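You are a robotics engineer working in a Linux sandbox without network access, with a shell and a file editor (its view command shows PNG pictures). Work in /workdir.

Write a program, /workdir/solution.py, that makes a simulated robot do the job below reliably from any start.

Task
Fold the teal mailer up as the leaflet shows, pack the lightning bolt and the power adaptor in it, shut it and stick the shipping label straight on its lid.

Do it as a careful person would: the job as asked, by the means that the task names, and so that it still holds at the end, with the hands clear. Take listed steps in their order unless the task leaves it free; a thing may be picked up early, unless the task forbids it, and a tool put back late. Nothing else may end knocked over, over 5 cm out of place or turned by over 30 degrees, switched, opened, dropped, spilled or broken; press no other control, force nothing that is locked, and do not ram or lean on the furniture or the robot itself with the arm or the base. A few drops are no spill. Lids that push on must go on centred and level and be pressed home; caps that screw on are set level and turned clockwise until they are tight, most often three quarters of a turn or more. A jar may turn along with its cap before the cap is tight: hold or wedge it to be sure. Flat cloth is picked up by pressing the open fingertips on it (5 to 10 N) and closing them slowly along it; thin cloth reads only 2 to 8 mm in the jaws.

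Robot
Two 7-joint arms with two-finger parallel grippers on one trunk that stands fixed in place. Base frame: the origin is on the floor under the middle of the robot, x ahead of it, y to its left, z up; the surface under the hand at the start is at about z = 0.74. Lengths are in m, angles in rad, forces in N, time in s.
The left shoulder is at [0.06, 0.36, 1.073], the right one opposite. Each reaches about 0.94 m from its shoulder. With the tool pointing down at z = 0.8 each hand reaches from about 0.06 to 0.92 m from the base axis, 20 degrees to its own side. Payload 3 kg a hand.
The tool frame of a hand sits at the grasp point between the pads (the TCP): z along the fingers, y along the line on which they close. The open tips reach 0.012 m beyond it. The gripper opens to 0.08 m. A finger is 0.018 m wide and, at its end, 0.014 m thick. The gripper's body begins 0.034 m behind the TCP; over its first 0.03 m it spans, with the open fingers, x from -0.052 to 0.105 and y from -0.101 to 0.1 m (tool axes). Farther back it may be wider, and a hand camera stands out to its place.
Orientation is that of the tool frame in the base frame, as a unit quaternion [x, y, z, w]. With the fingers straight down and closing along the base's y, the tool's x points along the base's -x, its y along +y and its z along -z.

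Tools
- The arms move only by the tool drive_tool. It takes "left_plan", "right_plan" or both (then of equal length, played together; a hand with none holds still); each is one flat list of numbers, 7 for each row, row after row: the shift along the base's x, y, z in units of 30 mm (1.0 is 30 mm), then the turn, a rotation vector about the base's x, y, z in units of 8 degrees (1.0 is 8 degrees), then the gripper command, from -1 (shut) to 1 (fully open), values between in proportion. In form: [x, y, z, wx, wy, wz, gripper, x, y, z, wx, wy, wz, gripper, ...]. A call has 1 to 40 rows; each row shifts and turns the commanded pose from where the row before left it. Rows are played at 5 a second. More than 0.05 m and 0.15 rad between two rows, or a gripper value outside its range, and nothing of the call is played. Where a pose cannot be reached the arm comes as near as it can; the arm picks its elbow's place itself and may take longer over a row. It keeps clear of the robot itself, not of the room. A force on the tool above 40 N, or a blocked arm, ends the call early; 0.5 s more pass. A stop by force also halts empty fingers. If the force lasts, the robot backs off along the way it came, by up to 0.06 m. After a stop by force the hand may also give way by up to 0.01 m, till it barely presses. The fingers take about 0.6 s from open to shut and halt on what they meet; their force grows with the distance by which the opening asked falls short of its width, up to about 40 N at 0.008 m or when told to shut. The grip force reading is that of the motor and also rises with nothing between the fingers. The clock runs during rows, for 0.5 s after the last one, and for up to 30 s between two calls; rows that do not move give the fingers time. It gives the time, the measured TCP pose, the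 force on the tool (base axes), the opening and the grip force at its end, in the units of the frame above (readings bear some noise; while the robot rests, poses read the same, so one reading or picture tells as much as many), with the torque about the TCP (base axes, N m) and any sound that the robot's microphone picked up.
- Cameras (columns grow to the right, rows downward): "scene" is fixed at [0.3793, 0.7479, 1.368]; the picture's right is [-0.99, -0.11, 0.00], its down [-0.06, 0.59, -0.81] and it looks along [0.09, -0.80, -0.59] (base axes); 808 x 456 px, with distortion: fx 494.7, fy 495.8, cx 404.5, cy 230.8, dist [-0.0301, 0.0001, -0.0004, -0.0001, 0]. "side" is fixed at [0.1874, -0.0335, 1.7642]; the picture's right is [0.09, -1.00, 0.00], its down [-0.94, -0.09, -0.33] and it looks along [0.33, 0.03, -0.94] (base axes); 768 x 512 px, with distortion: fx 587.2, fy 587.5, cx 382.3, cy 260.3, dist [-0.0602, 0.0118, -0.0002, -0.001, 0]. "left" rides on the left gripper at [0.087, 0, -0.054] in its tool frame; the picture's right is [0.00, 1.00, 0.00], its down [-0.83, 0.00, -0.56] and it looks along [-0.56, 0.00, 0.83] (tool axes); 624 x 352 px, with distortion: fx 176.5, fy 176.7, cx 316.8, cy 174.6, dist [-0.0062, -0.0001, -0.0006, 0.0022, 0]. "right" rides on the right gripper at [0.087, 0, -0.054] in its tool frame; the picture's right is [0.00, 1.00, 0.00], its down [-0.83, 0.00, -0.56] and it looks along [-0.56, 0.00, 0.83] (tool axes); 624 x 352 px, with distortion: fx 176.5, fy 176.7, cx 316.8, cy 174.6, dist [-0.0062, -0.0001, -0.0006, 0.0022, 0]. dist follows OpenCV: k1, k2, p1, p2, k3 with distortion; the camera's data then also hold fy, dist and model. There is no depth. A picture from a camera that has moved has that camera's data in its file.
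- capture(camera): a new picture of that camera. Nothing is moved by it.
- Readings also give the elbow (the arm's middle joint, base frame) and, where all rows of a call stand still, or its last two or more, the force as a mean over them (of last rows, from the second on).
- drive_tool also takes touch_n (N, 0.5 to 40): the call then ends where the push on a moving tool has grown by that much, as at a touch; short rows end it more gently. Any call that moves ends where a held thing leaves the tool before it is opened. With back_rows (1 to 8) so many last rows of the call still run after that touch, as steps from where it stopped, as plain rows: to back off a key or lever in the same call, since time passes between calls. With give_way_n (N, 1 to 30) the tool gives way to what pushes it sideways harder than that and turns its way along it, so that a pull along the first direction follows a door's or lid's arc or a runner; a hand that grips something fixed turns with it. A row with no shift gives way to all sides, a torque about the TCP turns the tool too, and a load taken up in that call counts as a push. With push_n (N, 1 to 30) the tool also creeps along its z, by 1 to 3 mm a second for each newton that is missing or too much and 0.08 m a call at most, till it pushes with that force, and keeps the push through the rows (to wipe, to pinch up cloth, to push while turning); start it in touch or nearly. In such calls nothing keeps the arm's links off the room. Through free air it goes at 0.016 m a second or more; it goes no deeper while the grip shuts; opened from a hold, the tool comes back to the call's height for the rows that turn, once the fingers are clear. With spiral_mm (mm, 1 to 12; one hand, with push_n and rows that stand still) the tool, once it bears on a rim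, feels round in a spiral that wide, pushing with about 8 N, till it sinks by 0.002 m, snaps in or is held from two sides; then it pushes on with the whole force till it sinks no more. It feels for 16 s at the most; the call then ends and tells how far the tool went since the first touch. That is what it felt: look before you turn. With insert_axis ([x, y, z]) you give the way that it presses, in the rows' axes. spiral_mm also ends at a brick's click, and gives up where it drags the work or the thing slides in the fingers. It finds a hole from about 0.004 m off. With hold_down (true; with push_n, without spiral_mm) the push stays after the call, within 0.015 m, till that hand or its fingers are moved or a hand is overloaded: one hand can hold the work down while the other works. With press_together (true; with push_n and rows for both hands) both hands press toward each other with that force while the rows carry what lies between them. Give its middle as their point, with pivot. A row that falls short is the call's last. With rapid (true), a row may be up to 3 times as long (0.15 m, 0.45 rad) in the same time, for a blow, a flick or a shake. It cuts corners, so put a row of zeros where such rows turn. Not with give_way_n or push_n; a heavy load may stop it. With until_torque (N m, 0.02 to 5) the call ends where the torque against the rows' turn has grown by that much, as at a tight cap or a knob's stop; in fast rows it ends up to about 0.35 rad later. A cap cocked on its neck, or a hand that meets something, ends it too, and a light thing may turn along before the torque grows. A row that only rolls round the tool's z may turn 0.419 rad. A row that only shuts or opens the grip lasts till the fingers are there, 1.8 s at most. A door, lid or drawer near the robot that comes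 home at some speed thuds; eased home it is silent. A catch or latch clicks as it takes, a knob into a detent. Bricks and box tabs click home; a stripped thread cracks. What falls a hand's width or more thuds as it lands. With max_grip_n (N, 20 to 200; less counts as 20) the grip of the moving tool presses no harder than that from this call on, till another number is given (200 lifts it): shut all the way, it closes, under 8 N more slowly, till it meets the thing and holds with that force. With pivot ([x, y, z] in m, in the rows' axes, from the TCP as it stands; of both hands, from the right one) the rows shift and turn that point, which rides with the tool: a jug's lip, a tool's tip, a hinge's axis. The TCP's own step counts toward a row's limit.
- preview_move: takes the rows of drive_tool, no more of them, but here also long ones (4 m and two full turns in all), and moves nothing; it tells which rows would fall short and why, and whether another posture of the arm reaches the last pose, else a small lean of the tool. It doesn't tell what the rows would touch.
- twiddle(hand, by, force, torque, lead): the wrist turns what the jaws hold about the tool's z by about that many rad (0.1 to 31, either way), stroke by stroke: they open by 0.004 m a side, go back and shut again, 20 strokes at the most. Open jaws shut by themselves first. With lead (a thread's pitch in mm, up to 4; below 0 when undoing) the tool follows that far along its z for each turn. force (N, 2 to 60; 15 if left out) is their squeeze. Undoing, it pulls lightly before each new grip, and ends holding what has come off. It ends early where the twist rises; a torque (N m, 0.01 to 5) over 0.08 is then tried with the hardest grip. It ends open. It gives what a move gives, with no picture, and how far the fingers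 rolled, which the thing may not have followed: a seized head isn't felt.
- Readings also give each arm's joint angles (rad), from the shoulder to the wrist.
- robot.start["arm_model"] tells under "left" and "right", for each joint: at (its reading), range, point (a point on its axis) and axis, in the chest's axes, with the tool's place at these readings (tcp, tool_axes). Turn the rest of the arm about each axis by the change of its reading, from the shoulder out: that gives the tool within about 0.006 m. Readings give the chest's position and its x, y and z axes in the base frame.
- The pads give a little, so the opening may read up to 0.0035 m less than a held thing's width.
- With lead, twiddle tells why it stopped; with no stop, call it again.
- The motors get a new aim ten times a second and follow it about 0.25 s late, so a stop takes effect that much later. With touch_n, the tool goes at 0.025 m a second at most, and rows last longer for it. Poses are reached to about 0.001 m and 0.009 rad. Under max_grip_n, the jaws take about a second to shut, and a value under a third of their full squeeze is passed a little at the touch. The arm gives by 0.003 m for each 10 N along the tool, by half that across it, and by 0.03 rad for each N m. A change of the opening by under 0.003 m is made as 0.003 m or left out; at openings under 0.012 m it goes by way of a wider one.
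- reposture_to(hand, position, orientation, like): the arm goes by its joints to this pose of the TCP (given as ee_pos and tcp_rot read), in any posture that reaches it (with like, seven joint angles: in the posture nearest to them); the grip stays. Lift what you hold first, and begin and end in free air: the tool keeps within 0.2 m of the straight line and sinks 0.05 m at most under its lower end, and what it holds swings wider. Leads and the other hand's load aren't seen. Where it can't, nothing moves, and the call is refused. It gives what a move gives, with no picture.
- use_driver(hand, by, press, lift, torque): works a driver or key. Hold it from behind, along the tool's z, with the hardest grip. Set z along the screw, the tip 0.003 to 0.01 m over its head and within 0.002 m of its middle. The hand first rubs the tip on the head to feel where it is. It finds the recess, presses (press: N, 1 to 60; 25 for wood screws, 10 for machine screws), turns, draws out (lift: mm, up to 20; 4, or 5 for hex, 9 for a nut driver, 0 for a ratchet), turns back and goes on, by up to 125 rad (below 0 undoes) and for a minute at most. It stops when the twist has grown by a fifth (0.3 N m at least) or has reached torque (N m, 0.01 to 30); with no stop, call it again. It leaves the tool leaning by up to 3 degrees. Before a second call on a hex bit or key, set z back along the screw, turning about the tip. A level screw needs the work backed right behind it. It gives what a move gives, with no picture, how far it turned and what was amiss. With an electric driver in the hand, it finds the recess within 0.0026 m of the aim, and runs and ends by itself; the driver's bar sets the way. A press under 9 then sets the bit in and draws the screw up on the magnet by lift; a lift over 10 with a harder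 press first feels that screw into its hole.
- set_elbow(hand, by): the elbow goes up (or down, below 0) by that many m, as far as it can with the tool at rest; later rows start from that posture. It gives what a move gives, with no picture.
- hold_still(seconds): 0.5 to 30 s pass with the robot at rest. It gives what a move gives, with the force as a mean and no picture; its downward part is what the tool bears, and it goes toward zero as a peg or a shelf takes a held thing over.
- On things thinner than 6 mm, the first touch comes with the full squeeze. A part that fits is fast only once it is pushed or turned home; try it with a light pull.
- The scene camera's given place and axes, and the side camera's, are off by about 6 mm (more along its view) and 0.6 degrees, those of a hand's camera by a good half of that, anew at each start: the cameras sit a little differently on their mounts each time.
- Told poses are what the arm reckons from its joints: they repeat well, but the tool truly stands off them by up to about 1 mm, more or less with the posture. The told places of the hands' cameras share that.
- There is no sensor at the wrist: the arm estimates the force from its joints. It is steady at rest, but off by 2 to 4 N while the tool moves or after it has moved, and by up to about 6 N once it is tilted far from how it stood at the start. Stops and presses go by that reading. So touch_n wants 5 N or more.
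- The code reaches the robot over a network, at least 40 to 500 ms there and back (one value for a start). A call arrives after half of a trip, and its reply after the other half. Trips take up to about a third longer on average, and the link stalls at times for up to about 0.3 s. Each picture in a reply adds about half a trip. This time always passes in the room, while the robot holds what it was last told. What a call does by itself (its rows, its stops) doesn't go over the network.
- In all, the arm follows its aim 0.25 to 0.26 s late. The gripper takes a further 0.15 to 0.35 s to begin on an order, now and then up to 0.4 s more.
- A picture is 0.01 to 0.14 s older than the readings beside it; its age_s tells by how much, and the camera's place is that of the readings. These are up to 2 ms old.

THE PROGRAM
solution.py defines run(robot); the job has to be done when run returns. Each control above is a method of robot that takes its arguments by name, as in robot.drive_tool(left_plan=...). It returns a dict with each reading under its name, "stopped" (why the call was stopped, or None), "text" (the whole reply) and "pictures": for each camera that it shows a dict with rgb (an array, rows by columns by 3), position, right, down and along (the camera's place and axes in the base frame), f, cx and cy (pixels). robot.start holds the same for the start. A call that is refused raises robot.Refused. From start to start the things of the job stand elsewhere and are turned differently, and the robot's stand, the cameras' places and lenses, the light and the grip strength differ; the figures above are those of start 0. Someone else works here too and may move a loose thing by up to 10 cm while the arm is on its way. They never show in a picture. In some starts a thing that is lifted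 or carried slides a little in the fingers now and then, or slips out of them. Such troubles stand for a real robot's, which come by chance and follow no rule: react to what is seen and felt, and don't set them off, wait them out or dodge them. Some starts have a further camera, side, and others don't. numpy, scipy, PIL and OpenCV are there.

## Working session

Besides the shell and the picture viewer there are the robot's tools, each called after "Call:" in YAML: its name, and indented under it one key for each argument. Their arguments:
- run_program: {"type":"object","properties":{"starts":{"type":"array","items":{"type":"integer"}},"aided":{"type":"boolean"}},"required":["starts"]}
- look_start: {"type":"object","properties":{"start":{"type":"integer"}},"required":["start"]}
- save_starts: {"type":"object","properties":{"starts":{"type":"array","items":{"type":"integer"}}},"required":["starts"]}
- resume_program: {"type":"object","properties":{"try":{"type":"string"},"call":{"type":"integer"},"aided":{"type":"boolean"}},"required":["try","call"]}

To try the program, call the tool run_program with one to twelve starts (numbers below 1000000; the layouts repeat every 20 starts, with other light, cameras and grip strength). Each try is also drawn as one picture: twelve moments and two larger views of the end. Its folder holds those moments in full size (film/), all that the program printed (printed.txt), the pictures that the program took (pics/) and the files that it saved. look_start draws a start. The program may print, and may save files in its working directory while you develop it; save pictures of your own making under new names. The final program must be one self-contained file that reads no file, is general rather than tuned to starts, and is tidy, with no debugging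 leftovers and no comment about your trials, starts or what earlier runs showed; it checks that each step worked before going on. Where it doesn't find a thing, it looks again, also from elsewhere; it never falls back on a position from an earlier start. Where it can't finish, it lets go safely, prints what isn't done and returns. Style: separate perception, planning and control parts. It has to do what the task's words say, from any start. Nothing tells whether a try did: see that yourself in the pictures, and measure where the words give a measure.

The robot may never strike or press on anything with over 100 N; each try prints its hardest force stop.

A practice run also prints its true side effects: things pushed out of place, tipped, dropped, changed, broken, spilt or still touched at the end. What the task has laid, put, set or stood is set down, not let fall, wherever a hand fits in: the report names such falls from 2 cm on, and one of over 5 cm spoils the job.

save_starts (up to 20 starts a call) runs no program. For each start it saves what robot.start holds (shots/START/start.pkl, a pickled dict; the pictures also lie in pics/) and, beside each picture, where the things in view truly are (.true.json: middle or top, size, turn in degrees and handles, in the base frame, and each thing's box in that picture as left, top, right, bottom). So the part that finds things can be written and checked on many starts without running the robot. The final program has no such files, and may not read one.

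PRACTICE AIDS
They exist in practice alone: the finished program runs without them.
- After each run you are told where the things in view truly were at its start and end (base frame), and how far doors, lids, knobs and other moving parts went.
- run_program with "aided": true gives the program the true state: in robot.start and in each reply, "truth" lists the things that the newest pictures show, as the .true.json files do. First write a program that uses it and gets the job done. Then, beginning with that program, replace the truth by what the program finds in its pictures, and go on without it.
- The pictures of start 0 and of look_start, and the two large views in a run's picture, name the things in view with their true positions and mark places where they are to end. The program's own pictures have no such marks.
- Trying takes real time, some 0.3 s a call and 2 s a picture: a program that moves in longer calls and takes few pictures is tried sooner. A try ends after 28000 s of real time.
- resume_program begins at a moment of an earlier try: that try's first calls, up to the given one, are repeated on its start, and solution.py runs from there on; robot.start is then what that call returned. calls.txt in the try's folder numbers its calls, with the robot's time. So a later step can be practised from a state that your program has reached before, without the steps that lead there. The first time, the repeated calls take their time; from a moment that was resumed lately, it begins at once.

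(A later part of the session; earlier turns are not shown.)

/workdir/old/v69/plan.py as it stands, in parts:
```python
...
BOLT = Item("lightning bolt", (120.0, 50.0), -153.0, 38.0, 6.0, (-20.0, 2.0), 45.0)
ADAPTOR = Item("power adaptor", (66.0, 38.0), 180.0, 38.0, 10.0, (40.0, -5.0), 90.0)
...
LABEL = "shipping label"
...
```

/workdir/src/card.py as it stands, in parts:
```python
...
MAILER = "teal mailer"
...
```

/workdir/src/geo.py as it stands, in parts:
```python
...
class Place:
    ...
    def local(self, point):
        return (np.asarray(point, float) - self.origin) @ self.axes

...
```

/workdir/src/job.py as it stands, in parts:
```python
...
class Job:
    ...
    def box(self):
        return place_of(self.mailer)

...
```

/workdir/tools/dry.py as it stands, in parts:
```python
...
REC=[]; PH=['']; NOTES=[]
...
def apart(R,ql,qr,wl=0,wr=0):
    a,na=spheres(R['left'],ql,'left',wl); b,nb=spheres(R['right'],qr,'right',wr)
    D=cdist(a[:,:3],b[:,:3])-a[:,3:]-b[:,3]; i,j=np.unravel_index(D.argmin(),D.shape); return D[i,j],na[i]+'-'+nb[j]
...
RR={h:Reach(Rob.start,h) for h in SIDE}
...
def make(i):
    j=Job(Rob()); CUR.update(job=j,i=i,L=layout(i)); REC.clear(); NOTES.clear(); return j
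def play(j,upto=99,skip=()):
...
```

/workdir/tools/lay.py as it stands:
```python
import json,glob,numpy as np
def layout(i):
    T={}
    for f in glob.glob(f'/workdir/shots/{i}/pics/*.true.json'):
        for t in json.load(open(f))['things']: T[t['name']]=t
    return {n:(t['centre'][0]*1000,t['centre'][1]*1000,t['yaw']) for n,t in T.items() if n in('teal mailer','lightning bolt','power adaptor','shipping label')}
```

```bash
cd /workdir; cat tools/dry.py; cat /tmp/d.py; cat tools/vis.py; cat tools/tl.py tools/lk.py
```

```text
import sys,pickle,numpy as np
sys.path.insert(0,'/workdir/tools')
from lay import layout
from scipy.spatial.distance import cdist
exec(open('/workdir/tools/chk.py').read())
for f in('see','plan','ctl','job'): exec(open(f'/workdir/src/{f}.py').read())
np.set_printoptions(precision=1,suppress=True,linewidth=200)
EDGE=[300,300,250,350,350,400,350,300,300,300,200,400,400,200,250,400,300,250,400,350]
REC=[]; PH=['']; NOTES=[]
def dbg(j,name,*a,**k): NOTES.append(str(name))
def axes_of(Rh,q):
    pos,rot,P,J=Rh.forward(q); return pos,rot,P,J[3:].T
def spheres(Rh,q,hand,width=0):
    pos,rot,P,A=axes_of(Rh,q); S=[]; N=[]
    w=P[4]; fore=A[4]*np.sign(A[4]@(P[3]-w)); j6=A[5]*(-1 if hand=='left' else 1)
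    def add(n,c,r): S.append([*c,r]); N.append(n)
    for t in(-55,0,55): add('elbow',P[3]+t*A[3],60)
    for t in(.2,.4,.6,.8,1): add('upper',P[0]+(P[2]-P[0])*t,62)
    for d,o,r in((370,0,58),(320,0,58),(270,0,58),(220,15,58),(170,50,48),(120,75,42),(60,85,42),(0,85,46)): add('fore',w+fore*d+j6*o,r)
    z=rot[:,2]; f=P[6]; top=f-107*z
    for t in(-15,25): add('l6',w+j6*t,48)
    add('l6',(w+top)/2,48)
    for d in(-10,25,60,90): add('l7',top+d*z,45)
    for y in(-80,-40,0,40,80):
        add('palm',pos+rot@(0,y,-55),22); add('palm',pos+rot@(0,y*.95,-80),30)
    for c,r in(((92,0,-65),24),((55,0,-76),14),((-38,0,-62),20)): add('cam',pos+rot@c,r)
    for s in(-1,1):
        add('fing',pos+rot@(0,s*(width/2+7),3),10); add('fing',pos+rot@(0,s*(width/2+12),-20),14)
    return np.array(S),N
def apart(R,ql,qr,wl=0,wr=0):
    a,na=spheres(R['left'],ql,'left',wl); b,nb=spheres(R['right'],qr,'right',wr)
    D=cdist(a[:,:3],b[:,:3])-a[:,3:]-b[:,3]; i,j=np.unravel_index(D.argmin(),D.shape); return D[i,j],na[i]+'-'+nb[j]
class Rob:
    start=pickle.load(open('/workdir/shots/16/start.pkl','rb'))
    class Refused(Exception): pass
    def reposture_to(s,hand,position,like,orientation):
        a=s.arms; a.told[hand]=Pose(np.array(position)*1000,Rotation.from_quat(orientation).as_matrix(),a.told[hand].width); a.q[hand]=np.array(like); NOTES.append('fly'+hand[0])
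RR={h:Reach(Rob.start,h) for h in SIDE}
class Arms(Arms):
    def __init__(s,r):
        super().__init__(r); s.q={h:np.array(r.start[h+'_joint angles']) for h in SIDE}; s.push=0; r.arms=s; s.w={}
    def move(s,paths,step=45.0,turn=7.5,loose=False,**o):
        T={h:stepped(h,[s.told[h],*p],step,turn) for h,p in paths.items()}; n=max(map(len,T.values()))
        line=sys._getframe(1)
        while line.f_code.co_name in('go','go_both','grip','pinch','press','hold_down','let_up','touch','both','bring','ready'): line=line.f_back
        for i in range(1,n):
            ease={}
            for h,t in T.items():
                if i<len(t): s.q[h],ease[h]=RR[h].solve(t[i],s.q[h]); s.told[h]=t[i]
            REC.append((PH[0],f'{line.f_code.co_name[:9]}:{line.f_lineno}',dict(s.q),dict(s.told),ease))
        s.clicks+=1
    def touch(s,h,by): s.move({h:[shifted(s.told[h],by*.45)]}); return True
    def measured(s,h): return opened(s.told[h],max(s.told[h].width,38 if 'pack' in PH[0] or 'room' in PH[0] else 3)) if hasattr(s,'told') else super().measured(h)
    def pinch(s,h,*a,**k): s.grip(h,0)
    def hold_down(s,h,f=0): pass
    def force(s,h): return s.push+np.array([0,0,20.])
    def wait(s,t): pass
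    def joints(s,h): return s.q[h]
class Eyes:
    def __init__(s,r): s.mounts={}
    def views(s,*h): return [0]
    def calibrate(s,m,v): return m
CUR={}
def best_fit(shape,g,sp,v): return {**dict.fromkeys(sp,0.),**g[0],'support':1}
def discover(shape,state,v):
    n=[k for k in SHAPES if SHAPES[k] is shape][0]; j=CUR['job']
    if n in j.places: return {**state_of(j.places[n]),'support':1}
    x,y,a=CUR['L'][n]; return {**state,'x':x,'y':y,'yaw':a,'support':1}
def toward_feeder(l,v): return l
def table_edge(v): return EDGE[CUR['i']]+4
def bare(P,v):
    i=CUR['i']; j=CUR['job']; e=EDGE[i]; end={10:490,17:600,0:550}.get(i,560 if i in(1,7,8,9) else 480)
    ok=(P[:,0]>e)&(P[:,1]<end)&(P[:,0]<e+np.where(P[:,1]>230,640,480))&(np.hypot(P[:,0]-e-575,P[:,1]-end+115)>75)
    for it in ITEMS:
        l=j.places[it.name].local(P); ok&=(abs(l[:,0])>it.size[0]/2)|(abs(l[:,1])>it.size[1]/2)
    return ok
def make(i):
    j=Job(Rob()); CUR.update(job=j,i=i,L=layout(i)); REC.clear(); NOTES.clear(); return j
def play(j,upto=99,skip=()):
    for k,st in enumerate(j.steps()[:upto]):
        PH[0]=st.name
        if k in skip: j.mailer.update(st.expect or {}); continue
        if k==3: j.arms.push=-11*j.box.axes[:,1]
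        if not st.done():
            try: st.act()
            except Trouble as t: print('  TROUBLE',st.name,t)
            if st.expect is not None: j.look(st.expect)
def report(only=True):
    by={}; F=grid(CUR['job'].places[LABEL],FEEDER,10); F=cKDTree(np.vstack([F,F-30*UP]))
    for k,(ph,at,q,told,ease) in enumerate(REC):
        m=by.setdefault(ph,{})
        def low(k,v,extra=''):
            if k not in m or v<m[k][0]: m[k]=(v,at+extra)
        g,n=apart(RR,q['left'],q['right'],told['left'].width,told['right'].width)
        if n!='cam-cam' or g<15: low('arms',g,' '+n)
        for h in ease:
            Rh=RR[h]; room=np.minimum(q[h]-Rh.low,Rh.high-q[h]); low(h[0]+'ease',ease[h],f' J{room.argmin()+1}:{room.min():.2f}')
            low(h[0]+'fold',3.04-q[h][3])
            S,N=spheres(Rh,q[h],h,told[h].width); kk=[i for i,n in enumerate(N) if n in('elbow','fore','l6') and S[i,0]>150]
            if kk: low(h[0]+'low',(S[kk,2]-S[kk,3]).min()-TABLE)
            if not at.startswith('take_labe'): low(h[0]+'feeder',(F.query(S[:,:3])[0]-S[:,3]).min())
    lim={'arms':30,'ease':.09,'fold':.12,'low':90,'feeder':8}
    for ph,m in by.items():
        bad=[f'{k}={v:.{0 if abs(v)>3 else 2}f}@{at}' for k,(v,at) in m.items() if v<lim[k if k=='arms' else k[1:]]]
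        if bad or not only: print(f'  {ph}:',*bad)
exec(open('/workdir/tools/dry.py').read())
for i in map(int,sys.argv[1:]):
    t=time.time(); j=make(i); play(j); print(i,f'{time.time()-t:.0f}s',*[n.replace('array','') for n in NOTES if n.startswith(('edge','carry','label h')) or ' to [' in n],'flies',sum(n.startswith('fly') for n in NOTES),'rows',len(REC)); report()
import sys,pickle,glob,time
sys.path.insert(0,'/workdir/tools')
from lk import looks,sheet
from lay import layout
for f in('geo','card','see'): exec(open(f'/workdir/src/{f}.py').read())
np.set_printoptions(precision=1,suppress=True,linewidth=200)
NAMES={'front wall':'front','back wall':'back','lid':'lid','tuck flap':'tuck'}
for _s in('left','right'): NAMES.update({f'{_s} front ear':f'{_s} front ear',f'{_s} back ear':f'{_s} back ear',f'{_s} outer wall':f'{_s} outer',f'{_s} wall top':f'{_s} top',f'{_s} inner wall':f'{_s} inner',f'{_s} lid wing':f'{_s} wing'})
def tstate(T,n):
    t=T[n]; s=dict(x=t['centre'][0]*1000,y=t['centre'][1]*1000,z=815. if n==LABEL else TABLE,yaw=t['yaw'])
    if n==MAILER: s.update({v:T[k]['now'] for k,v in NAMES.items() if k in T})
    return s
def err(s,t,half=False):
    d=wrap(s['yaw']-t['yaw']); d=(d+90)%180-90 if half else d
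    return f"({s['x']-t['x']:4.1f},{s['y']-t['y']:4.1f},{d:4.1f}|{s['support']:.2f})"
def overlay(view,shape,state,zoom=3,size=(624,440)):
    c=shape.corners(state); o=Outline(view,shape,c,3); P=o.points(c); im=np.clip(view.rgb,0,255).astype(np.uint8)
    if not len(P): return cv2.resize(im,size)
    lo,hi=P.min(0)-8,P.max(0)+8; zoom=min(np.array(size)/(hi-lo)); m=(lo+hi)/2; A=np.array([[zoom,0,size[0]/2-zoom*m[0]],[0,zoom,size[1]/2-zoom*m[1]]])
    im=cv2.warpAffine(im,A,size,flags=cv2.INTER_CUBIC); ok=np.zeros(len(P),bool); ok[o.found]=abs(o.misses(c))<1.2
    for p,k in zip(P,ok): cv2.circle(im,tuple(np.round(A@[*p,1]).astype(int)),2,(255,0,255) if k else (255,0,0),-1)
    return im
def calib(run,low=True):
    L=looks(run); st=pickle.load(open(f'/workdir/shots/{int(run.split("start")[1])%20}/start.pkl','rb')); M={h:np.zeros(6) for h in SIDE}
    V=[View(L[0]['pics'][h],M[h]) for h in SIDE]
    A=V+[View(L[1]['pics'][h],M[h]) for h in SIDE]+[View(st['pictures'][h],M[h]) for h in SIDE]
    if low:
        k=[i for i,l in enumerate(L) if l['tag']=='hover'][:1]; A+=[View(L[i]['pics'][h],M[h]) for i in k for h in SIDE]
    s=refine(SHAPES[MAILER],tstate(L[0]['truth'],MAILER),dict(x=20,y=20,yaw=5),A,M.values()); s=refine(SHAPES[MAILER],s,dict(x=20,y=20,yaw=5),A,M.values())
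    return L,M,A,s
import sys,pickle,glob,numpy as np
np.set_printoptions(precision=1,suppress=True,linewidth=200)
d=sys.argv[1] if sys.argv[1]!='-' else sorted(glob.glob('/workdir/runs/*'))[-1]
L=pickle.load(open(d+'/log.pkl','rb')); a,b=int(sys.argv[2]),int(sys.argv[3]); last=None
for i,(n,k,r) in enumerate(L):
    if 'left_ee_pos' not in r: continue
    if a<=i<=b:
        hs=[h for h in('left','right') if h+'_plan' in k or k.get('hand')==h]
        o={x:(len(v)//7 if 'plan' in x else np.array(v) if x=='like' else v) for x,v in k.items() if x not in('position','orientation','hand')}
        print(i,round(r['clock']),n[:6],*[f'{x[:6]}={v}' for x,v in o.items()],*[f"{h[0]}{(np.array(r[h+'_ee_pos'])*1000).round()} F{np.array(r[h+'_contact_force'])} w{r[h+'_grip_width']*1000:.1f} J{np.array(r[h+'_joint angles'])}" for h in hs],(r.get('stopped') or '')[:90])
import pickle,numpy as np,cv2,sys
def looks(run):
    L=pickle.load(open(f'/workdir/runs/{run}/looks.pkl','rb'))
    for l in L:
        for p in l['pics'].values(): p['rgb']=cv2.imdecode(p['rgb'],1)
    return L
def sheet(ims,cols=3,w=624,path='/workdir/view/m.png'):
    ims=[cv2.resize(i,(w,int(i.shape[0]*w/i.shape[1])),interpolation=cv2.INTER_AREA) for i in ims]; h=max(i.shape[0] for i in ims)
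    ims=[np.pad(i,((0,h-i.shape[0]),(0,0),(0,0))) for i in ims]
    while len(ims)%cols: ims.append(ims[0]*0)
    cv2.imwrite(path,np.vstack([np.hstack(ims[i:i+cols]) for i in range(0,len(ims),cols)])[:,:,::-1])
if __name__=='__main__':
    L=looks(sys.argv[1]); sheet([L[int(a[:-1])]['pics'][{'l':'left','r':'right','c':'scene','s':'side'}[a[-1]]]['rgb'] for a in sys.argv[2:]])
```

```bash
cd /workdir; sed -n 272,302p src/job.py; cat old/v69/true.py | head -40; ls old/v69
```

```text
        arms.grip(carrier, 30)
        arms.go(carrier, backed(arms.told[carrier], 80))
        dbg(self, 'laid', carrier, bender)

    def overfold_walls(self):
        """Bends the back and front walls far inward and dwells there, so that they spring back to about upright."""
        arms, frame, other = self.arms, self.box, self.box.mirrored(-1)
        pusher, holder = "right", "left"
        clear = HALF_DEPTH + 229 * cos(min(self.crease("back"), 80)) + 65

        def push(way):
            arms.go(pusher, *[wall_push(frame, way, angle) for angle in range(90, 141, 5)],
                    2.0, wall_push(frame, way, 145), wall_push(frame, way, 148.5), step=12)
            arms.wait(3)
            dbg(self, 'over', 'left', 'right')
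            arms.go(pusher, *[wall_push(frame, way, angle) for angle in range(140, 89, -10)])

        arms.go_both({holder: [flap_hold(other, 150)], pusher: [rear(frame, 190, clear, 260, 0)]})
        self.confirm()
        arms.go(holder, flap_hold(other, 8), 2.0, flap_hold(other, CARD + 1))
        arms.hold_down(holder)
        arms.go(pusher, rear(frame, 50, clear, 150, 0), rear(frame, 40, clear - 15, 80, 5), rear(frame, 30, 170, 55, 18),
                12.0, rear(frame, 30, 110, 50, 28), rear(frame, 30, 80, 50, 30))
        push(1)
        arms.go(pusher, rear(frame, 30, 115, 55, 25), rear(frame, 30, 165, 110, 0), rear(frame, 60, 160, 270, 0),
                frame.pose((120, 0, 270), 0), frame.pose((60, -110, 230), -90), frame.pose((30, -110, 120), -90),
                frame.pose((30, -110, 46), -90))
        push(-1)
        arms.go(pusher, frame.pose((30, -110, 46), -90), frame.pose((30, -120, 140), -90), frame.pose((150, -80, 260), -45))
        arms.let_up(holder)

EDGES=dict(zip([(535,75),(474,33),(487,-149),(500,-37),(519,4),(540,-7),(457,-13),(513,171),(462,110),(474,78),(324,5),(566,16),(636,-5),(335,-46),(344,-38),(540,119),(423,2),(439,71),(549,-8),(592,-34)],[300,300,250,350,350,400,350,300,300,300,200,400,400,200,250,400,300,250,400,350]))
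class Eyes:
    def __init__(s,arms): s.arms=arms
    def shoot(s,tag,cams):
        pics={}
        for c in cams:
            r=s.arms.robot.capture(camera=c); p=dict(r['pictures'][c]); p['rgb']=cv2.imencode('.png',p['rgb'])[1]; pics[c]=p
        LOOKS.append(dict(tag=tag,pics=pics,truth=dict(TRUTH),reply={x:v for x,v in r.items() if x not in('pictures','truth')}))
    def survey(s):
        s.shoot('survey',('left','right','scene','side')); box=true_place('teal mailer')
        edge=min(EDGES.items(),key=lambda e:np.linalg.norm(box.origin[:2]-e[0]))[1]
        s.end={(324,5):490,(439,71):600,(535,75):550}.get(min(EDGES,key=lambda e:np.linalg.norm(box.origin[:2]-e)),440); s.edge=edge; return box,s.places(),edge
    def bare(s,P,item):
        o=[i for i in ITEMS if i is not item][0]
        return P[:,0].min()>s.edge+20 and P[:,0].max()<s.edge+455 and P[:,1].max()<s.end-15 and gap(P,true_place('teal mailer'),[(-227,227,-60,60),(-141,141,-120,230),(-80,80,0,285)])>20 and gap(P,true_place(o.name),[(-o.size[0]/2,o.size[0]/2,-o.size[1]/2,o.size[1]/2)])>40
    def places(s):
        return {n:true_place(n,z) for n,z in(('lightning bolt',TABLE),('power adaptor',TABLE),('shipping label',815)) if n in TRUTH}
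    def mailer(s,box,angles,tag):
        s.shoot(tag,('left','right','scene','side') if tag.startswith('after') else ('left',) if tag.split(' ')[0] in('item','moved','held','packed') else ('left','right'))
        return true_place('teal mailer'),true_angles()
card.py
ctl.py
dev.py
geo.py
job.py
m1.py
plan.py
true.py
```

```bash
cd /workdir; python3 /tmp/d.py 0 1 2 3 4 5 6 7 8 9 > /tmp/d1.txt 2>&1 & python3 /tmp/d.py 10 11 12 13 14 15 16 17 18 19 > /tmp/d2.txt 2>&1; wait; cat /tmp/d1.txt /tmp/d2.txt | cut -c1-260
```

```text
0 7s edge 304 sites [([475.,  10.]), ([475.,  10.]), ([475., 150.]), ([475.,  10.])] lightning bolt to [660. 340. 740.] -90.0 power adaptor to [740. 320. 740.] -90.0 carry left (60, 0) [-0.7  1.5  1.7  1.5 -1.   1.7 -2.9] label heading 0 0.19 [-2.2  1.3  1.7  
  rolling the left side: llow=87@fold_ears:343
  rolling the right side: rlow=85@fold_ears:343
  laying the label on: rfold=0.04@stick_lab:617 arms=-0.06@stick_lab:611 cam-palm
1 6s edge 304 sites [([475.,  10.]), ([475.,  10.]), ([475., 160.]), ([475.,  10.])] power adaptor to [720. 300. 740.] 45.0 carry right (60, 0) [-1.2  1.5  1.8  2.5 -1.5  1.1 -1.4] label heading 0 0.18 [-1.6  0.8  1.6  2.4 -1.8  0.2 -0.7] flies 7 rows 2104
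  rolling the left side: llow=88@fold_ears:343
  rolling the right side: rlow=85@fold_ears:343
  laying the label on: rfold=0.10@stick_lab:617 arms=-0.05@stick_lab:611 cam-palm
2 6s edge 254 sites [([469.,  10.]), ([475.,  10.]), ([475.,  80.]), ([475.,  10.])] lightning bolt to [660. 320. 740.] -90.0 power adaptor to [560. 400. 740.] 0.0 carry right (60, 0) [-1.1  1.5  1.8  2.1 -1.   1.4 -2.5] label heading 0 0.06 [ 0.9 -1.1 -1.3  2
  making room: lfold=0.08@pick:419
  rolling the left side: llow=88@fold_ears:343
  rolling the right side: rlow=85@fold_ears:343
  laying the label on: rease=0.06@take_labe:593 J5:0.04 rfold=0.09@stick_lab:617 arms=-0.05@stick_lab:611 cam-palm
3 6s edge 354 sites [([475.,  10.]), ([475.,  10.]), ([475.,  30.]), ([475.,  10.])] power adaptor to [660. 320. 740.] -90.0 carry right (60, 0) [-1.1  1.2  2.   2.7 -1.6  1.4  0.1] label heading 0 0.20 [-1.3  0.9  1.6  2.3 -2.   1.1  0.1] flies 6 rows 2082
  rolling the left side: llow=88@fold_ears:343
  rolling the right side: rease=0.09@fold_ears:343 J6:0.52 rlow=85@fold_ears:343
  laying the label on: arms=-0.05@stick_lab:611 cam-palm
4 8s edge 354 sites [([475.,  10.]), ([475.,  10.]), ([475.,  10.]), ([475.,  10.])] lightning bolt to [660. 320. 740.] -90.0 power adaptor to [740. 320. 740.] -90.0 carry left (60, 0) [-1.2  1.4  1.9  2.7 -1.7  1.2 -0.5] label heading 0 0.19 [-1.6  0.9  1.5  
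  rolling the left side: llow=90@fold_ears:343
  rolling the right side: rlow=88@fold_ears:343
  laying the label on: rfold=0.07@stick_lab:617 arms=-0.06@stick_lab:611 cam-palm
5 6s edge 404 sites [([479.,  10.]), ([479.,  10.]), ([479.,  30.]), ([479.,  10.])] lightning bolt to [700. 340. 740.] 0.0 carry left (60, 0) [-1.2  1.3  1.9  2.6 -1.7  1.2 -0.5] label heading 0 0.19 [ 2.3 -1.2 -1.6  1.9 -2.1  1.6  0.2] flies 8 rows 2092
  rolling the left side: llow=88@fold_ears:343
  rolling the right side: rlow=87@fold_ears:343
  laying the label on: rfold=0.10@stick_lab:617 arms=-0.05@stick_lab:611 cam-palm
6 6s edge 354 sites [([475.,  10.]), ([475.,  10.]), ([475., 100.]), ([475.,  10.])] power adaptor to [660. 320. 740.] -90.0 carry right (60, 0) [-1.2  1.3  2.1  2.8 -1.6  1.4 -0. ] label heading 0 0.20 [-1.4  1.1  1.7  2.4 -2.1  1.  -0.1] flies 8 rows 2113
  rolling the left side: llow=88@fold_ears:343
  rolling the right side: rease=-0.01@fold_ears:343 J6:0.00
  laying the label on: rfold=0.10@stick_lab:617 arms=-0.05@stick_lab:611 cam-palm
7 8s edge 304 sites [([475.,  80.]), ([475.,  80.]), ([475., 180.]), ([475.,  10.])] lightning bolt to [700. 460. 740.] 0.0 power adaptor to [580. 480. 740.] -90.0 carry right (60, 0) [-0.7  1.2  1.7  2.3 -1.7  1.1 -0.4] label heading 0 0.20 [-1.6  1.1  1.9  2
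  rolling the right side: rlow=83@fold_ears:343
  laying the label on: rfold=0.12@stick_lab:617 arms=-0.05@stick_lab:611 cam-palm
8 7s edge 304 sites [([475.,  10.]), ([475.,  10.]), ([475., 100.]), ([475.,  10.])] lightning bolt to [660. 320. 740.] -90.0 power adaptor to [740. 320. 740.] -90.0 carry right (60, 0) [-0.5  0.8  1.8  2.4 -1.4  1.4  0.5] label heading 0 0.20 [ 1.5 -1.  -1.6 
  rolling the left side: llow=88@fold_ears:343
  rolling the right side: rlow=84@fold_ears:343
  laying the label on: rfold=0.09@stick_lab:617 rlow=89@take_labe:593 arms=-0.05@stick_lab:611 cam-palm
9 8s edge 304 sites [([475.,  40.]), ([475.,  40.]), ([475., 160.]), ([475.,  10.])] power adaptor to [720. 220. 740.] -90.0 carry left (60, 0) [-1.5  1.5  2.   2.9 -1.6  1.4 -0.3] label heading 0 0.19 [-1.1  0.8  1.6  2.3 -1.9  1.1  0.2] flies 7 rows 2108
  raising the back wall: lease=-0.20@stand_bac:77 J5:0.00 lfold=0.09@begin_bac:237
  rolling the right side: rlow=84@fold_ears:343
  laying the label on: arms=-0.05@stick_lab:611 cam-palm
10 8s edge 204 sites [([419.,  10.]), ([475.,  10.]), ([475., 180.]), ([475.,  10.])] power adaptor to [620. 420. 740.] 0.0 carry right (60, 0) [-0.8  1.   2.3  2.8 -1.2  1.5  0.6] label heading 0 0.18 [-1.8  1.   2.2  2.9 -1.8  1.3  0.3] flies 12 rows 2108
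  raising the back wall: rease=-0.29@stand_bac:77 J6:0.00 rfold=0.11@begin_bac:236
  rolling the left side: llow=88@fold_ears:343
  rolling the right side: rlow=84@fold_ears:343
  packing the lightning bolt: lease=-0.10@pick:434 J4:0.00 lfold=0.00@pick:417
  laying the label on: rfold=0.10@take_labe:586 arms=-0.05@stick_lab:611 cam-palm
11 6s edge 404 sites [([479.,  10.]), ([479.,  10.]), ([479.,  20.]), ([479.,  10.])] power adaptor to [580. 400. 740.] 0.0 carry left (60, 0) [-1.3  1.4  1.8  2.5 -1.6  1.2 -0.9] label heading 0 0.20 [-1.9  1.1  1.6  2.5 -1.9  0.5 -0.7] flies 6 rows 2080
  rolling the left side: llow=88@fold_ears:343
  rolling the right side: rlow=88@fold_ears:343
  laying the label on: rfold=0.07@stick_lab:617 rlow=89@take_labe:593 arms=-0.05@stick_lab:611 cam-palm
12 7s edge 404 sites [([479.,  10.]), ([479.,  10.]), ([479.,  10.]), ([479.,  10.])] lightning bolt to [660. 320. 740.] -90.0 power adaptor to [740. 320. 740.] -90.0 carry left (60, 0) [-0.5  1.5  1.7  1.2 -1.   1.5 -2.8] label heading 0 0.20 [ 1.6 -1.  -1.5 
  rolling the left side: llow=87@fold_ears:343
  rolling the right side: rlow=88@fold_ears:343
  laying the label on: rfold=0.12@stick_lab:617 arms=-0.05@stick_lab:611 cam-palm
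13 7s edge 204 sites [([419.,  10.]), ([475.,  10.]), ([475., 100.]), ([475.,  10.])] lightning bolt to [600. 420. 740.] 0.0 power adaptor to [460. 400. 740.] 0.0 carry left (60, 0) [-0.6  0.7  2.1  2.5 -1.1  1.4  0.8] label heading 0 0.17 [ 0.6 -0.6 -1.1  2.6
  raising the front wall: rease=0.05@raise_fro:203 J4:0.03 rfold=0.04@raise_fro:203
  rolling the left side: llow=88@fold_ears:343
  rolling the right side: rlow=85@fold_ears:343
  laying the label on: rfold=0.11@stick_lab:617 arms=-0.05@stick_lab:611 cam-palm
14 8s edge 254 sites [([469.,  10.]), ([475.,  10.]), ([475., 100.]), ([475.,  10.])] lightning bolt to [660. 320. 740.] -90.0 power adaptor to [560. 400. 740.] 0.0 carry left (60, 0) [-0.7  0.9  2.2  2.7 -1.2  1.4  0.6] label heading 0 0.20 [-1.8  1.   2.   2
  raising the front wall: rfold=0.09@raise_fro:191
  rolling the left side: llow=86@fold_ears:343
  rolling the right side: rlow=85@fold_ears:343
  laying the label on: arms=-0.05@stick_lab:611 cam-palm
15 6s edge 404 sites [([479.,  10.]), ([479.,  10.]), ([479.,  70.]), ([479.,  10.])] power adaptor to [680. 360. 740.] -45.0 carry left (60, 0) [-1.5  1.5  1.9  2.8 -1.7  1.3 -0.5] label heading 0 0.19 [-1.4  1.2  1.6  2.3 -2.1  0.9 -0.4] flies 6 rows 2093
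  making room: lease=0.06@pick:429 J2:0.08
  rolling the left side: llow=87@fold_ears:343
  rolling the right side: rlow=87@fold_ears:343
  laying the label on: rfold=0.11@stick_lab:617 arms=-0.05@stick_lab:611 cam-palm
16 6s edge 304 sites [([475.,  10.]), ([475.,  10.]), ([475.,  60.]), ([475.,  10.])] lightning bolt to [660. 320. 740.] -90.0 carry right (60, 0) [-1.   1.2  2.1  2.8 -1.5  1.4  0.2] label heading 0 0.20 [-1.8  1.1  1.6  2.5 -1.7  0.4 -1. ] flies 9 rows 2073
  raising the back wall: rease=-0.26@stand_bac:77 J6:0.00
  rolling the left side: llow=88@fold_ears:343
  rolling the right side: rlow=87@fold_ears:343
  laying the label on: rfold=0.05@stick_lab:617 arms=-0.06@stick_lab:611 cam-palm
17 6s edge 254 sites [([469., 100.]), ([475., 100.]), ([475., 260.]), ([475.,  10.])] lightning bolt to [680. 360. 740.] -90.0 power adaptor to [760. 320. 740.] -90.0 carry right (60, 0) [-1.1  1.3  1.9  2.7 -1.6  1.2 -0.6] label heading 0 0.11 [-1.9  1.5  1.8
  making room: lease=0.02@pick:434 J4:0.01 lfold=0.01@pick:434
  rolling the right side: rease=-0.01@fold_ears:343 J7:0.00 rlow=83@fold_ears:343
  laying the label on: rfold=0.05@stick_lab:617 rlow=90@take_labe:593 arms=-0.06@stick_lab:611 cam-palm
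18 6s edge 404 sites [([479.,  10.]), ([479.,  10.]), ([479.,  70.]), ([479.,  10.])] power adaptor to [660. 320. 740.] -90.0 carry right (60, 0) [-1.2  1.4  1.8  2.6 -1.7  1.2 -0.6] label heading 0 0.18 [ 1.6 -0.7 -1.6  2.3 -1.9  0.3 -0.3] flies 8 rows 2078
  rolling the left side: llow=88@fold_ears:343
  rolling the right side: rlow=86@fold_ears:343
  laying the label on: arms=-0.05@stick_lab:611 cam-palm
19 6s edge 354 sites [([475.,  10.]), ([475.,  10.]), ([475.,  60.]), ([475.,  10.])] power adaptor to [680. 300. 740.] -45.0 carry right (60, 0) [-0.9  1.5  1.7  1.8 -1.1  1.3 -2.4] label heading 0 0.20 [ 1.4 -1.1 -1.4  2.6 -2.   0.8 -0.3] flies 8 rows 2107
  raising the front wall: rfeeder=7@bite:173
  rolling the left side: llow=88@fold_ears:343
  rolling the right side: rlow=86@fold_ears:343
  laying the label on: rfold=0.09@stick_lab:617 arms=-0.05@stick_lab:611 cam-palm
```

```bash
cd /workdir; cat > /tmp/e.py <<'E'
exec(open('/workdir/tools/dry.py').read())
for i in range(20):
    L=layout(i); print(i,{k[:9]:tuple(int(round(a)) for a in v) for k,v in L.items() if k in (BOLT.name,ADAPTOR.name,MAILER,LABEL)})
j=make(19); play(j)
for k,(ph,at,q,told,ease) in enumerate(REC):
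    if at in('stick_lab:611','stick_lab:617') and k%2==0:
        g,n=apart(RR,q['left'],q['right'],told['left'].width,told['right'].width); print(at,f'{g:.0f}',n,j.box.local(told['left'].pos),j.box.local(told['right'].pos),q['right'])
E
python3 /tmp/e.py; grep -n "def stick_label" -A28 old/v69/job.py; grep -n "def label_dab" -A4 old/v69/plan.py; ls runs/069_start19 runs/069_start19/pics | head -30
```

```text
0 {'teal mail': (535, 75, 140), 'lightning': (680, 281, 112), 'power ada': (425, 298, 123), 'shipping ': (483, -340, -65)}
1 {'teal mail': (474, 33, -25), 'lightning': (658, 397, 82), 'power ada': (483, 386, -124), 'shipping ': (607, -252, -61)}
2 {'teal mail': (487, -149, 17), 'lightning': (503, 276, 108), 'power ada': (320, 276, -129), 'shipping ': (508, -395, -90)}
3 {'teal mail': (500, -37, -86), 'lightning': (563, 415, -150), 'power ada': (621, 285, -62), 'shipping ': (695, -324, -112)}
4 {'teal mail': (519, 4, -118), 'lightning': (448, 271, -100), 'power ada': (548, 219, 58), 'shipping ': (689, -424, -84)}
5 {'teal mail': (540, -7, -116), 'lightning': (521, 299, -13), 'power ada': (666, 254, -8), 'shipping ': (763, -259, -127)}
6 {'teal mail': (457, -13, -78), 'lightning': (744, 174, 7), 'power ada': (574, 371, 39), 'shipping ': (643, -276, -94)}
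7 {'teal mail': (513, 171, -54), 'lightning': (641, 442, -56), 'power ada': (487, 374, -126), 'shipping ': (555, -231, -89)}
8 {'teal mail': (462, 110, -95), 'lightning': (675, 304, -46), 'power ada': (378, 355, -34), 'shipping ': (628, -293, -60)}
9 {'teal mail': (474, 78, -106), 'lightning': (694, 335, -28), 'power ada': (455, 388, 0), 'shipping ': (652, -192, -104)}
10 {'teal mail': (324, 5, -91), 'lightning': (310, 346, -87), 'power ada': (510, 253, -113), 'shipping ': (478, -296, -114)}
11 {'teal mail': (566, 16, -128), 'lightning': (692, 363, -76), 'power ada': (497, 277, 5), 'shipping ': (604, -387, -77)}
12 {'teal mail': (636, -5, 157), 'lightning': (575, 421, 95), 'power ada': (778, 179, 23), 'shipping ': (658, -345, -90)}
13 {'teal mail': (335, -46, -76), 'lightning': (588, 245, 178), 'power ada': (417, 265, 141), 'shipping ': (457, -395, -69)}
14 {'teal mail': (344, -38, -87), 'lightning': (399, 246, 169), 'power ada': (559, 179, -84), 'shipping ': (541, -337, -114)}
15 {'teal mail': (540, 119, -104), 'lightning': (760, 286, 38), 'power ada': (825, 162, 58), 'shipping ': (676, -284, -84)}
16 {'teal mail': (423, 2, -82), 'lightning': (537, 267, -145), 'power ada': (549, 404, 160), 'shipping ': (602, -355, -65)}
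17 {'teal mail': (439, 71, -49), 'lightning': (438, 399, -108), 'power ada': (325, 440, 154), 'shipping ': (464, -241, -62)}
18 {'teal mail': (549, -8, -61), 'lightning': (799, 331, -48), 'power ada': (525, 327, -128), 'shipping ': (655, -295, -76)}
19 {'teal mail': (592, -34, 7), 'lightning': (719, 385, 137), 'power ada': (450, 338, -143), 'shipping ': (608, -345, -90)}
stick_lab:611 221 fing-palm [-206.5    8.   316.2] [ 23.  -38.3  90.9] [ 2.6 -1.2 -1.8  2.5 -2.3  1.5  0.6]
stick_lab:611 196 fing-palm [-182.9   15.9  302.3] [ 23.  -38.3  90.9] [ 2.6 -1.2 -1.8  2.5 -2.3  1.5  0.6]
stick_lab:611 172 fing-palm [-159.4   23.9  288.5] [ 23.  -38.3  90.9] [ 2.6 -1.2 -1.8  2.5 -2.3  1.5  0.6]
stick_lab:611 149 fing-palm [-135.8   31.8  274.7] [ 23.  -38.3  90.9] [ 2.6 -1.2 -1.8  2.5 -2.3  1.5  0.6]
stick_lab:611 128 fing-palm [-112.3   39.8  260.9] [ 23.  -38.3  90.9] [ 2.6 -1.2 -1.8  2.5 -2.3  1.5  0.6]
stick_lab:611 108 palm-palm [-88.8  47.8 247. ] [ 23.  -38.3  90.9] [ 2.6 -1.2 -1.8  2.5 -2.3  1.5  0.6]
stick_lab:611 73 fing-palm [-52.   48.  215.1] [ 23.  -38.3  90.9] [ 2.6 -1.2 -1.8  2.5 -2.3  1.5  0.6]
stick_lab:611 30 cam-palm [ -2.   40.5 165.1] [ 23.  -38.3  90.9] [ 2.6 -1.2 -1.8  2.5 -2.3  1.5  0.6]
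stick_lab:611 4 cam-palm [ 23.   35.6 130.8] [ 23.  -38.3  90.9] [ 2.6 -1.2 -1.8  2.5 -2.3  1.5  0.6]
stick_lab:611 -0 cam-palm [ 23.   33.3 112.1] [ 23.  -38.3  90.9] [ 2.6 -1.2 -1.8  2.5 -2.3  1.5  0.6]
stick_lab:611 4 cam-palm [23.  30.9 93.5] [ 23.  -38.3  90.9] [ 2.6 -1.2 -1.8  2.5 -2.3  1.5  0.6]
stick_lab:617 104 palm-palm [-77.   51.8 240.1] [ 59.7 -72.3 150.6] [ 2.4 -1.1 -1.6  2.7 -2.2  1.6  0.6]
stick_lab:617 126 palm-palm [-77.   51.8 240.1] [133.  -52.3 183.9] [ 2.  -1.1 -1.5  2.8 -2.2  1.4  0.4]
stick_lab:617 176 palm-palm [-77.   51.8 240.1] [206.3 -32.3 217.3] [ 1.7 -1.2 -1.4  2.9 -2.2  1.3  0.2]
388:    def stick_label(self):
389-        arms, hand, helper = self.arms, "right", "left"
390-        feeder = self.places["shipping label"]
391-        arms.fly(hand, label_pinch(feeder, -90, 230, 54), arms.ELBOW_OUT)
392-        there = label_pinch(feeder, -26, 12, 54)
393-        arms.go(hand, label_pinch(feeder, -70, 110, 54))
394-        self.eyes.mailer(self.box, self.angles, "label high")
395-        feeder = self.eyes.places()[LABEL]
396-        there = label_pinch(feeder, -26, 12, 54)
397-        arms.go(hand, shifted(there, -50 * there.rot[:, 2]))
398-        self.eyes.mailer(self.box, self.angles, "label near")
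399-        arms.go(hand, there, step=12)
400-        dbg(self, 'at label', hand)
401-        arms.grip(hand, 0)
402-        arms.go(hand, *[label_pinch(feeder, y, z, 0) for y, z in ((-20, 28), (-8, 53), (0, 78), (0, 110))], step=5.0, loose=True)
403-        spot = Place(self.box.point((23, -3, TOP_Z + MID)), self.box.yaw)
404-        arms.go(hand, label_pinch(spot, -8, 110, 0), loose=True)
405-        self.eyes.mailer(self.box, self.angles, "label held")
406-        arms.go(hand, label_pinch(spot, -8, 62, 0), step=10, loose=True)
407-        arms.go(hand, *[label_pinch(spot, y, z, 0) for y, z in ((-8, 54), (-12, 48), (-19, 36), (-24, 24), (-26, 17))], step=2, loose=True)
408-        dbg(self, 'laid', hand)
409-        arms.go(helper, label_dab(spot, -100, 60, 160), label_dab(spot, 0, 45, 60), 10.0, label_dab(spot, 0, 38, 4))
410-        arms.hold_down(helper, 10)
411-        dbg(self, 'pinned', hand, helper)
412-        arms.go(hand, *[label_pinch(spot, y, z, 10) for y, z in ((-24, 21), (-44, 21), (-64, 25))], step=2, loose=True)
413-        arms.go(hand, label_pinch(spot, -80, 60, 10), shifted(label_pinch(spot, -80, 160, 10), spot.axes @ (220, 0, 0)))
414-        arms.let_up(helper, 12)
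415-        dbg(self, 'free', hand, helper)
416-        for y in (36, 12, -12, -34):
265:def label_dab(frame, x, y, z):
266-    """The shut fingertips on the label, with the wrist leaning out of the other hand's way."""
267-    return frame.pose((x, y, z), 90, (0, 15), 0, NAIL * (-1, 1, 1))
268-
269-
runs/069_start19:
calls.txt
dbg.txt
film
film.png
log.pkl
looks.pkl
pics
printed.txt
solution.py

runs/069_start19/pics:
000_left.json
000_left.png
000_right.json
000_right.png
000_scene.json
000_scene.png
000_side.json
000_side.png
002_left.json
002_left.png
003_right.json
003_right.png
004_scene.json
004_scene.png
005_side.json
005_side.png
007_left.json
007_left.png
```

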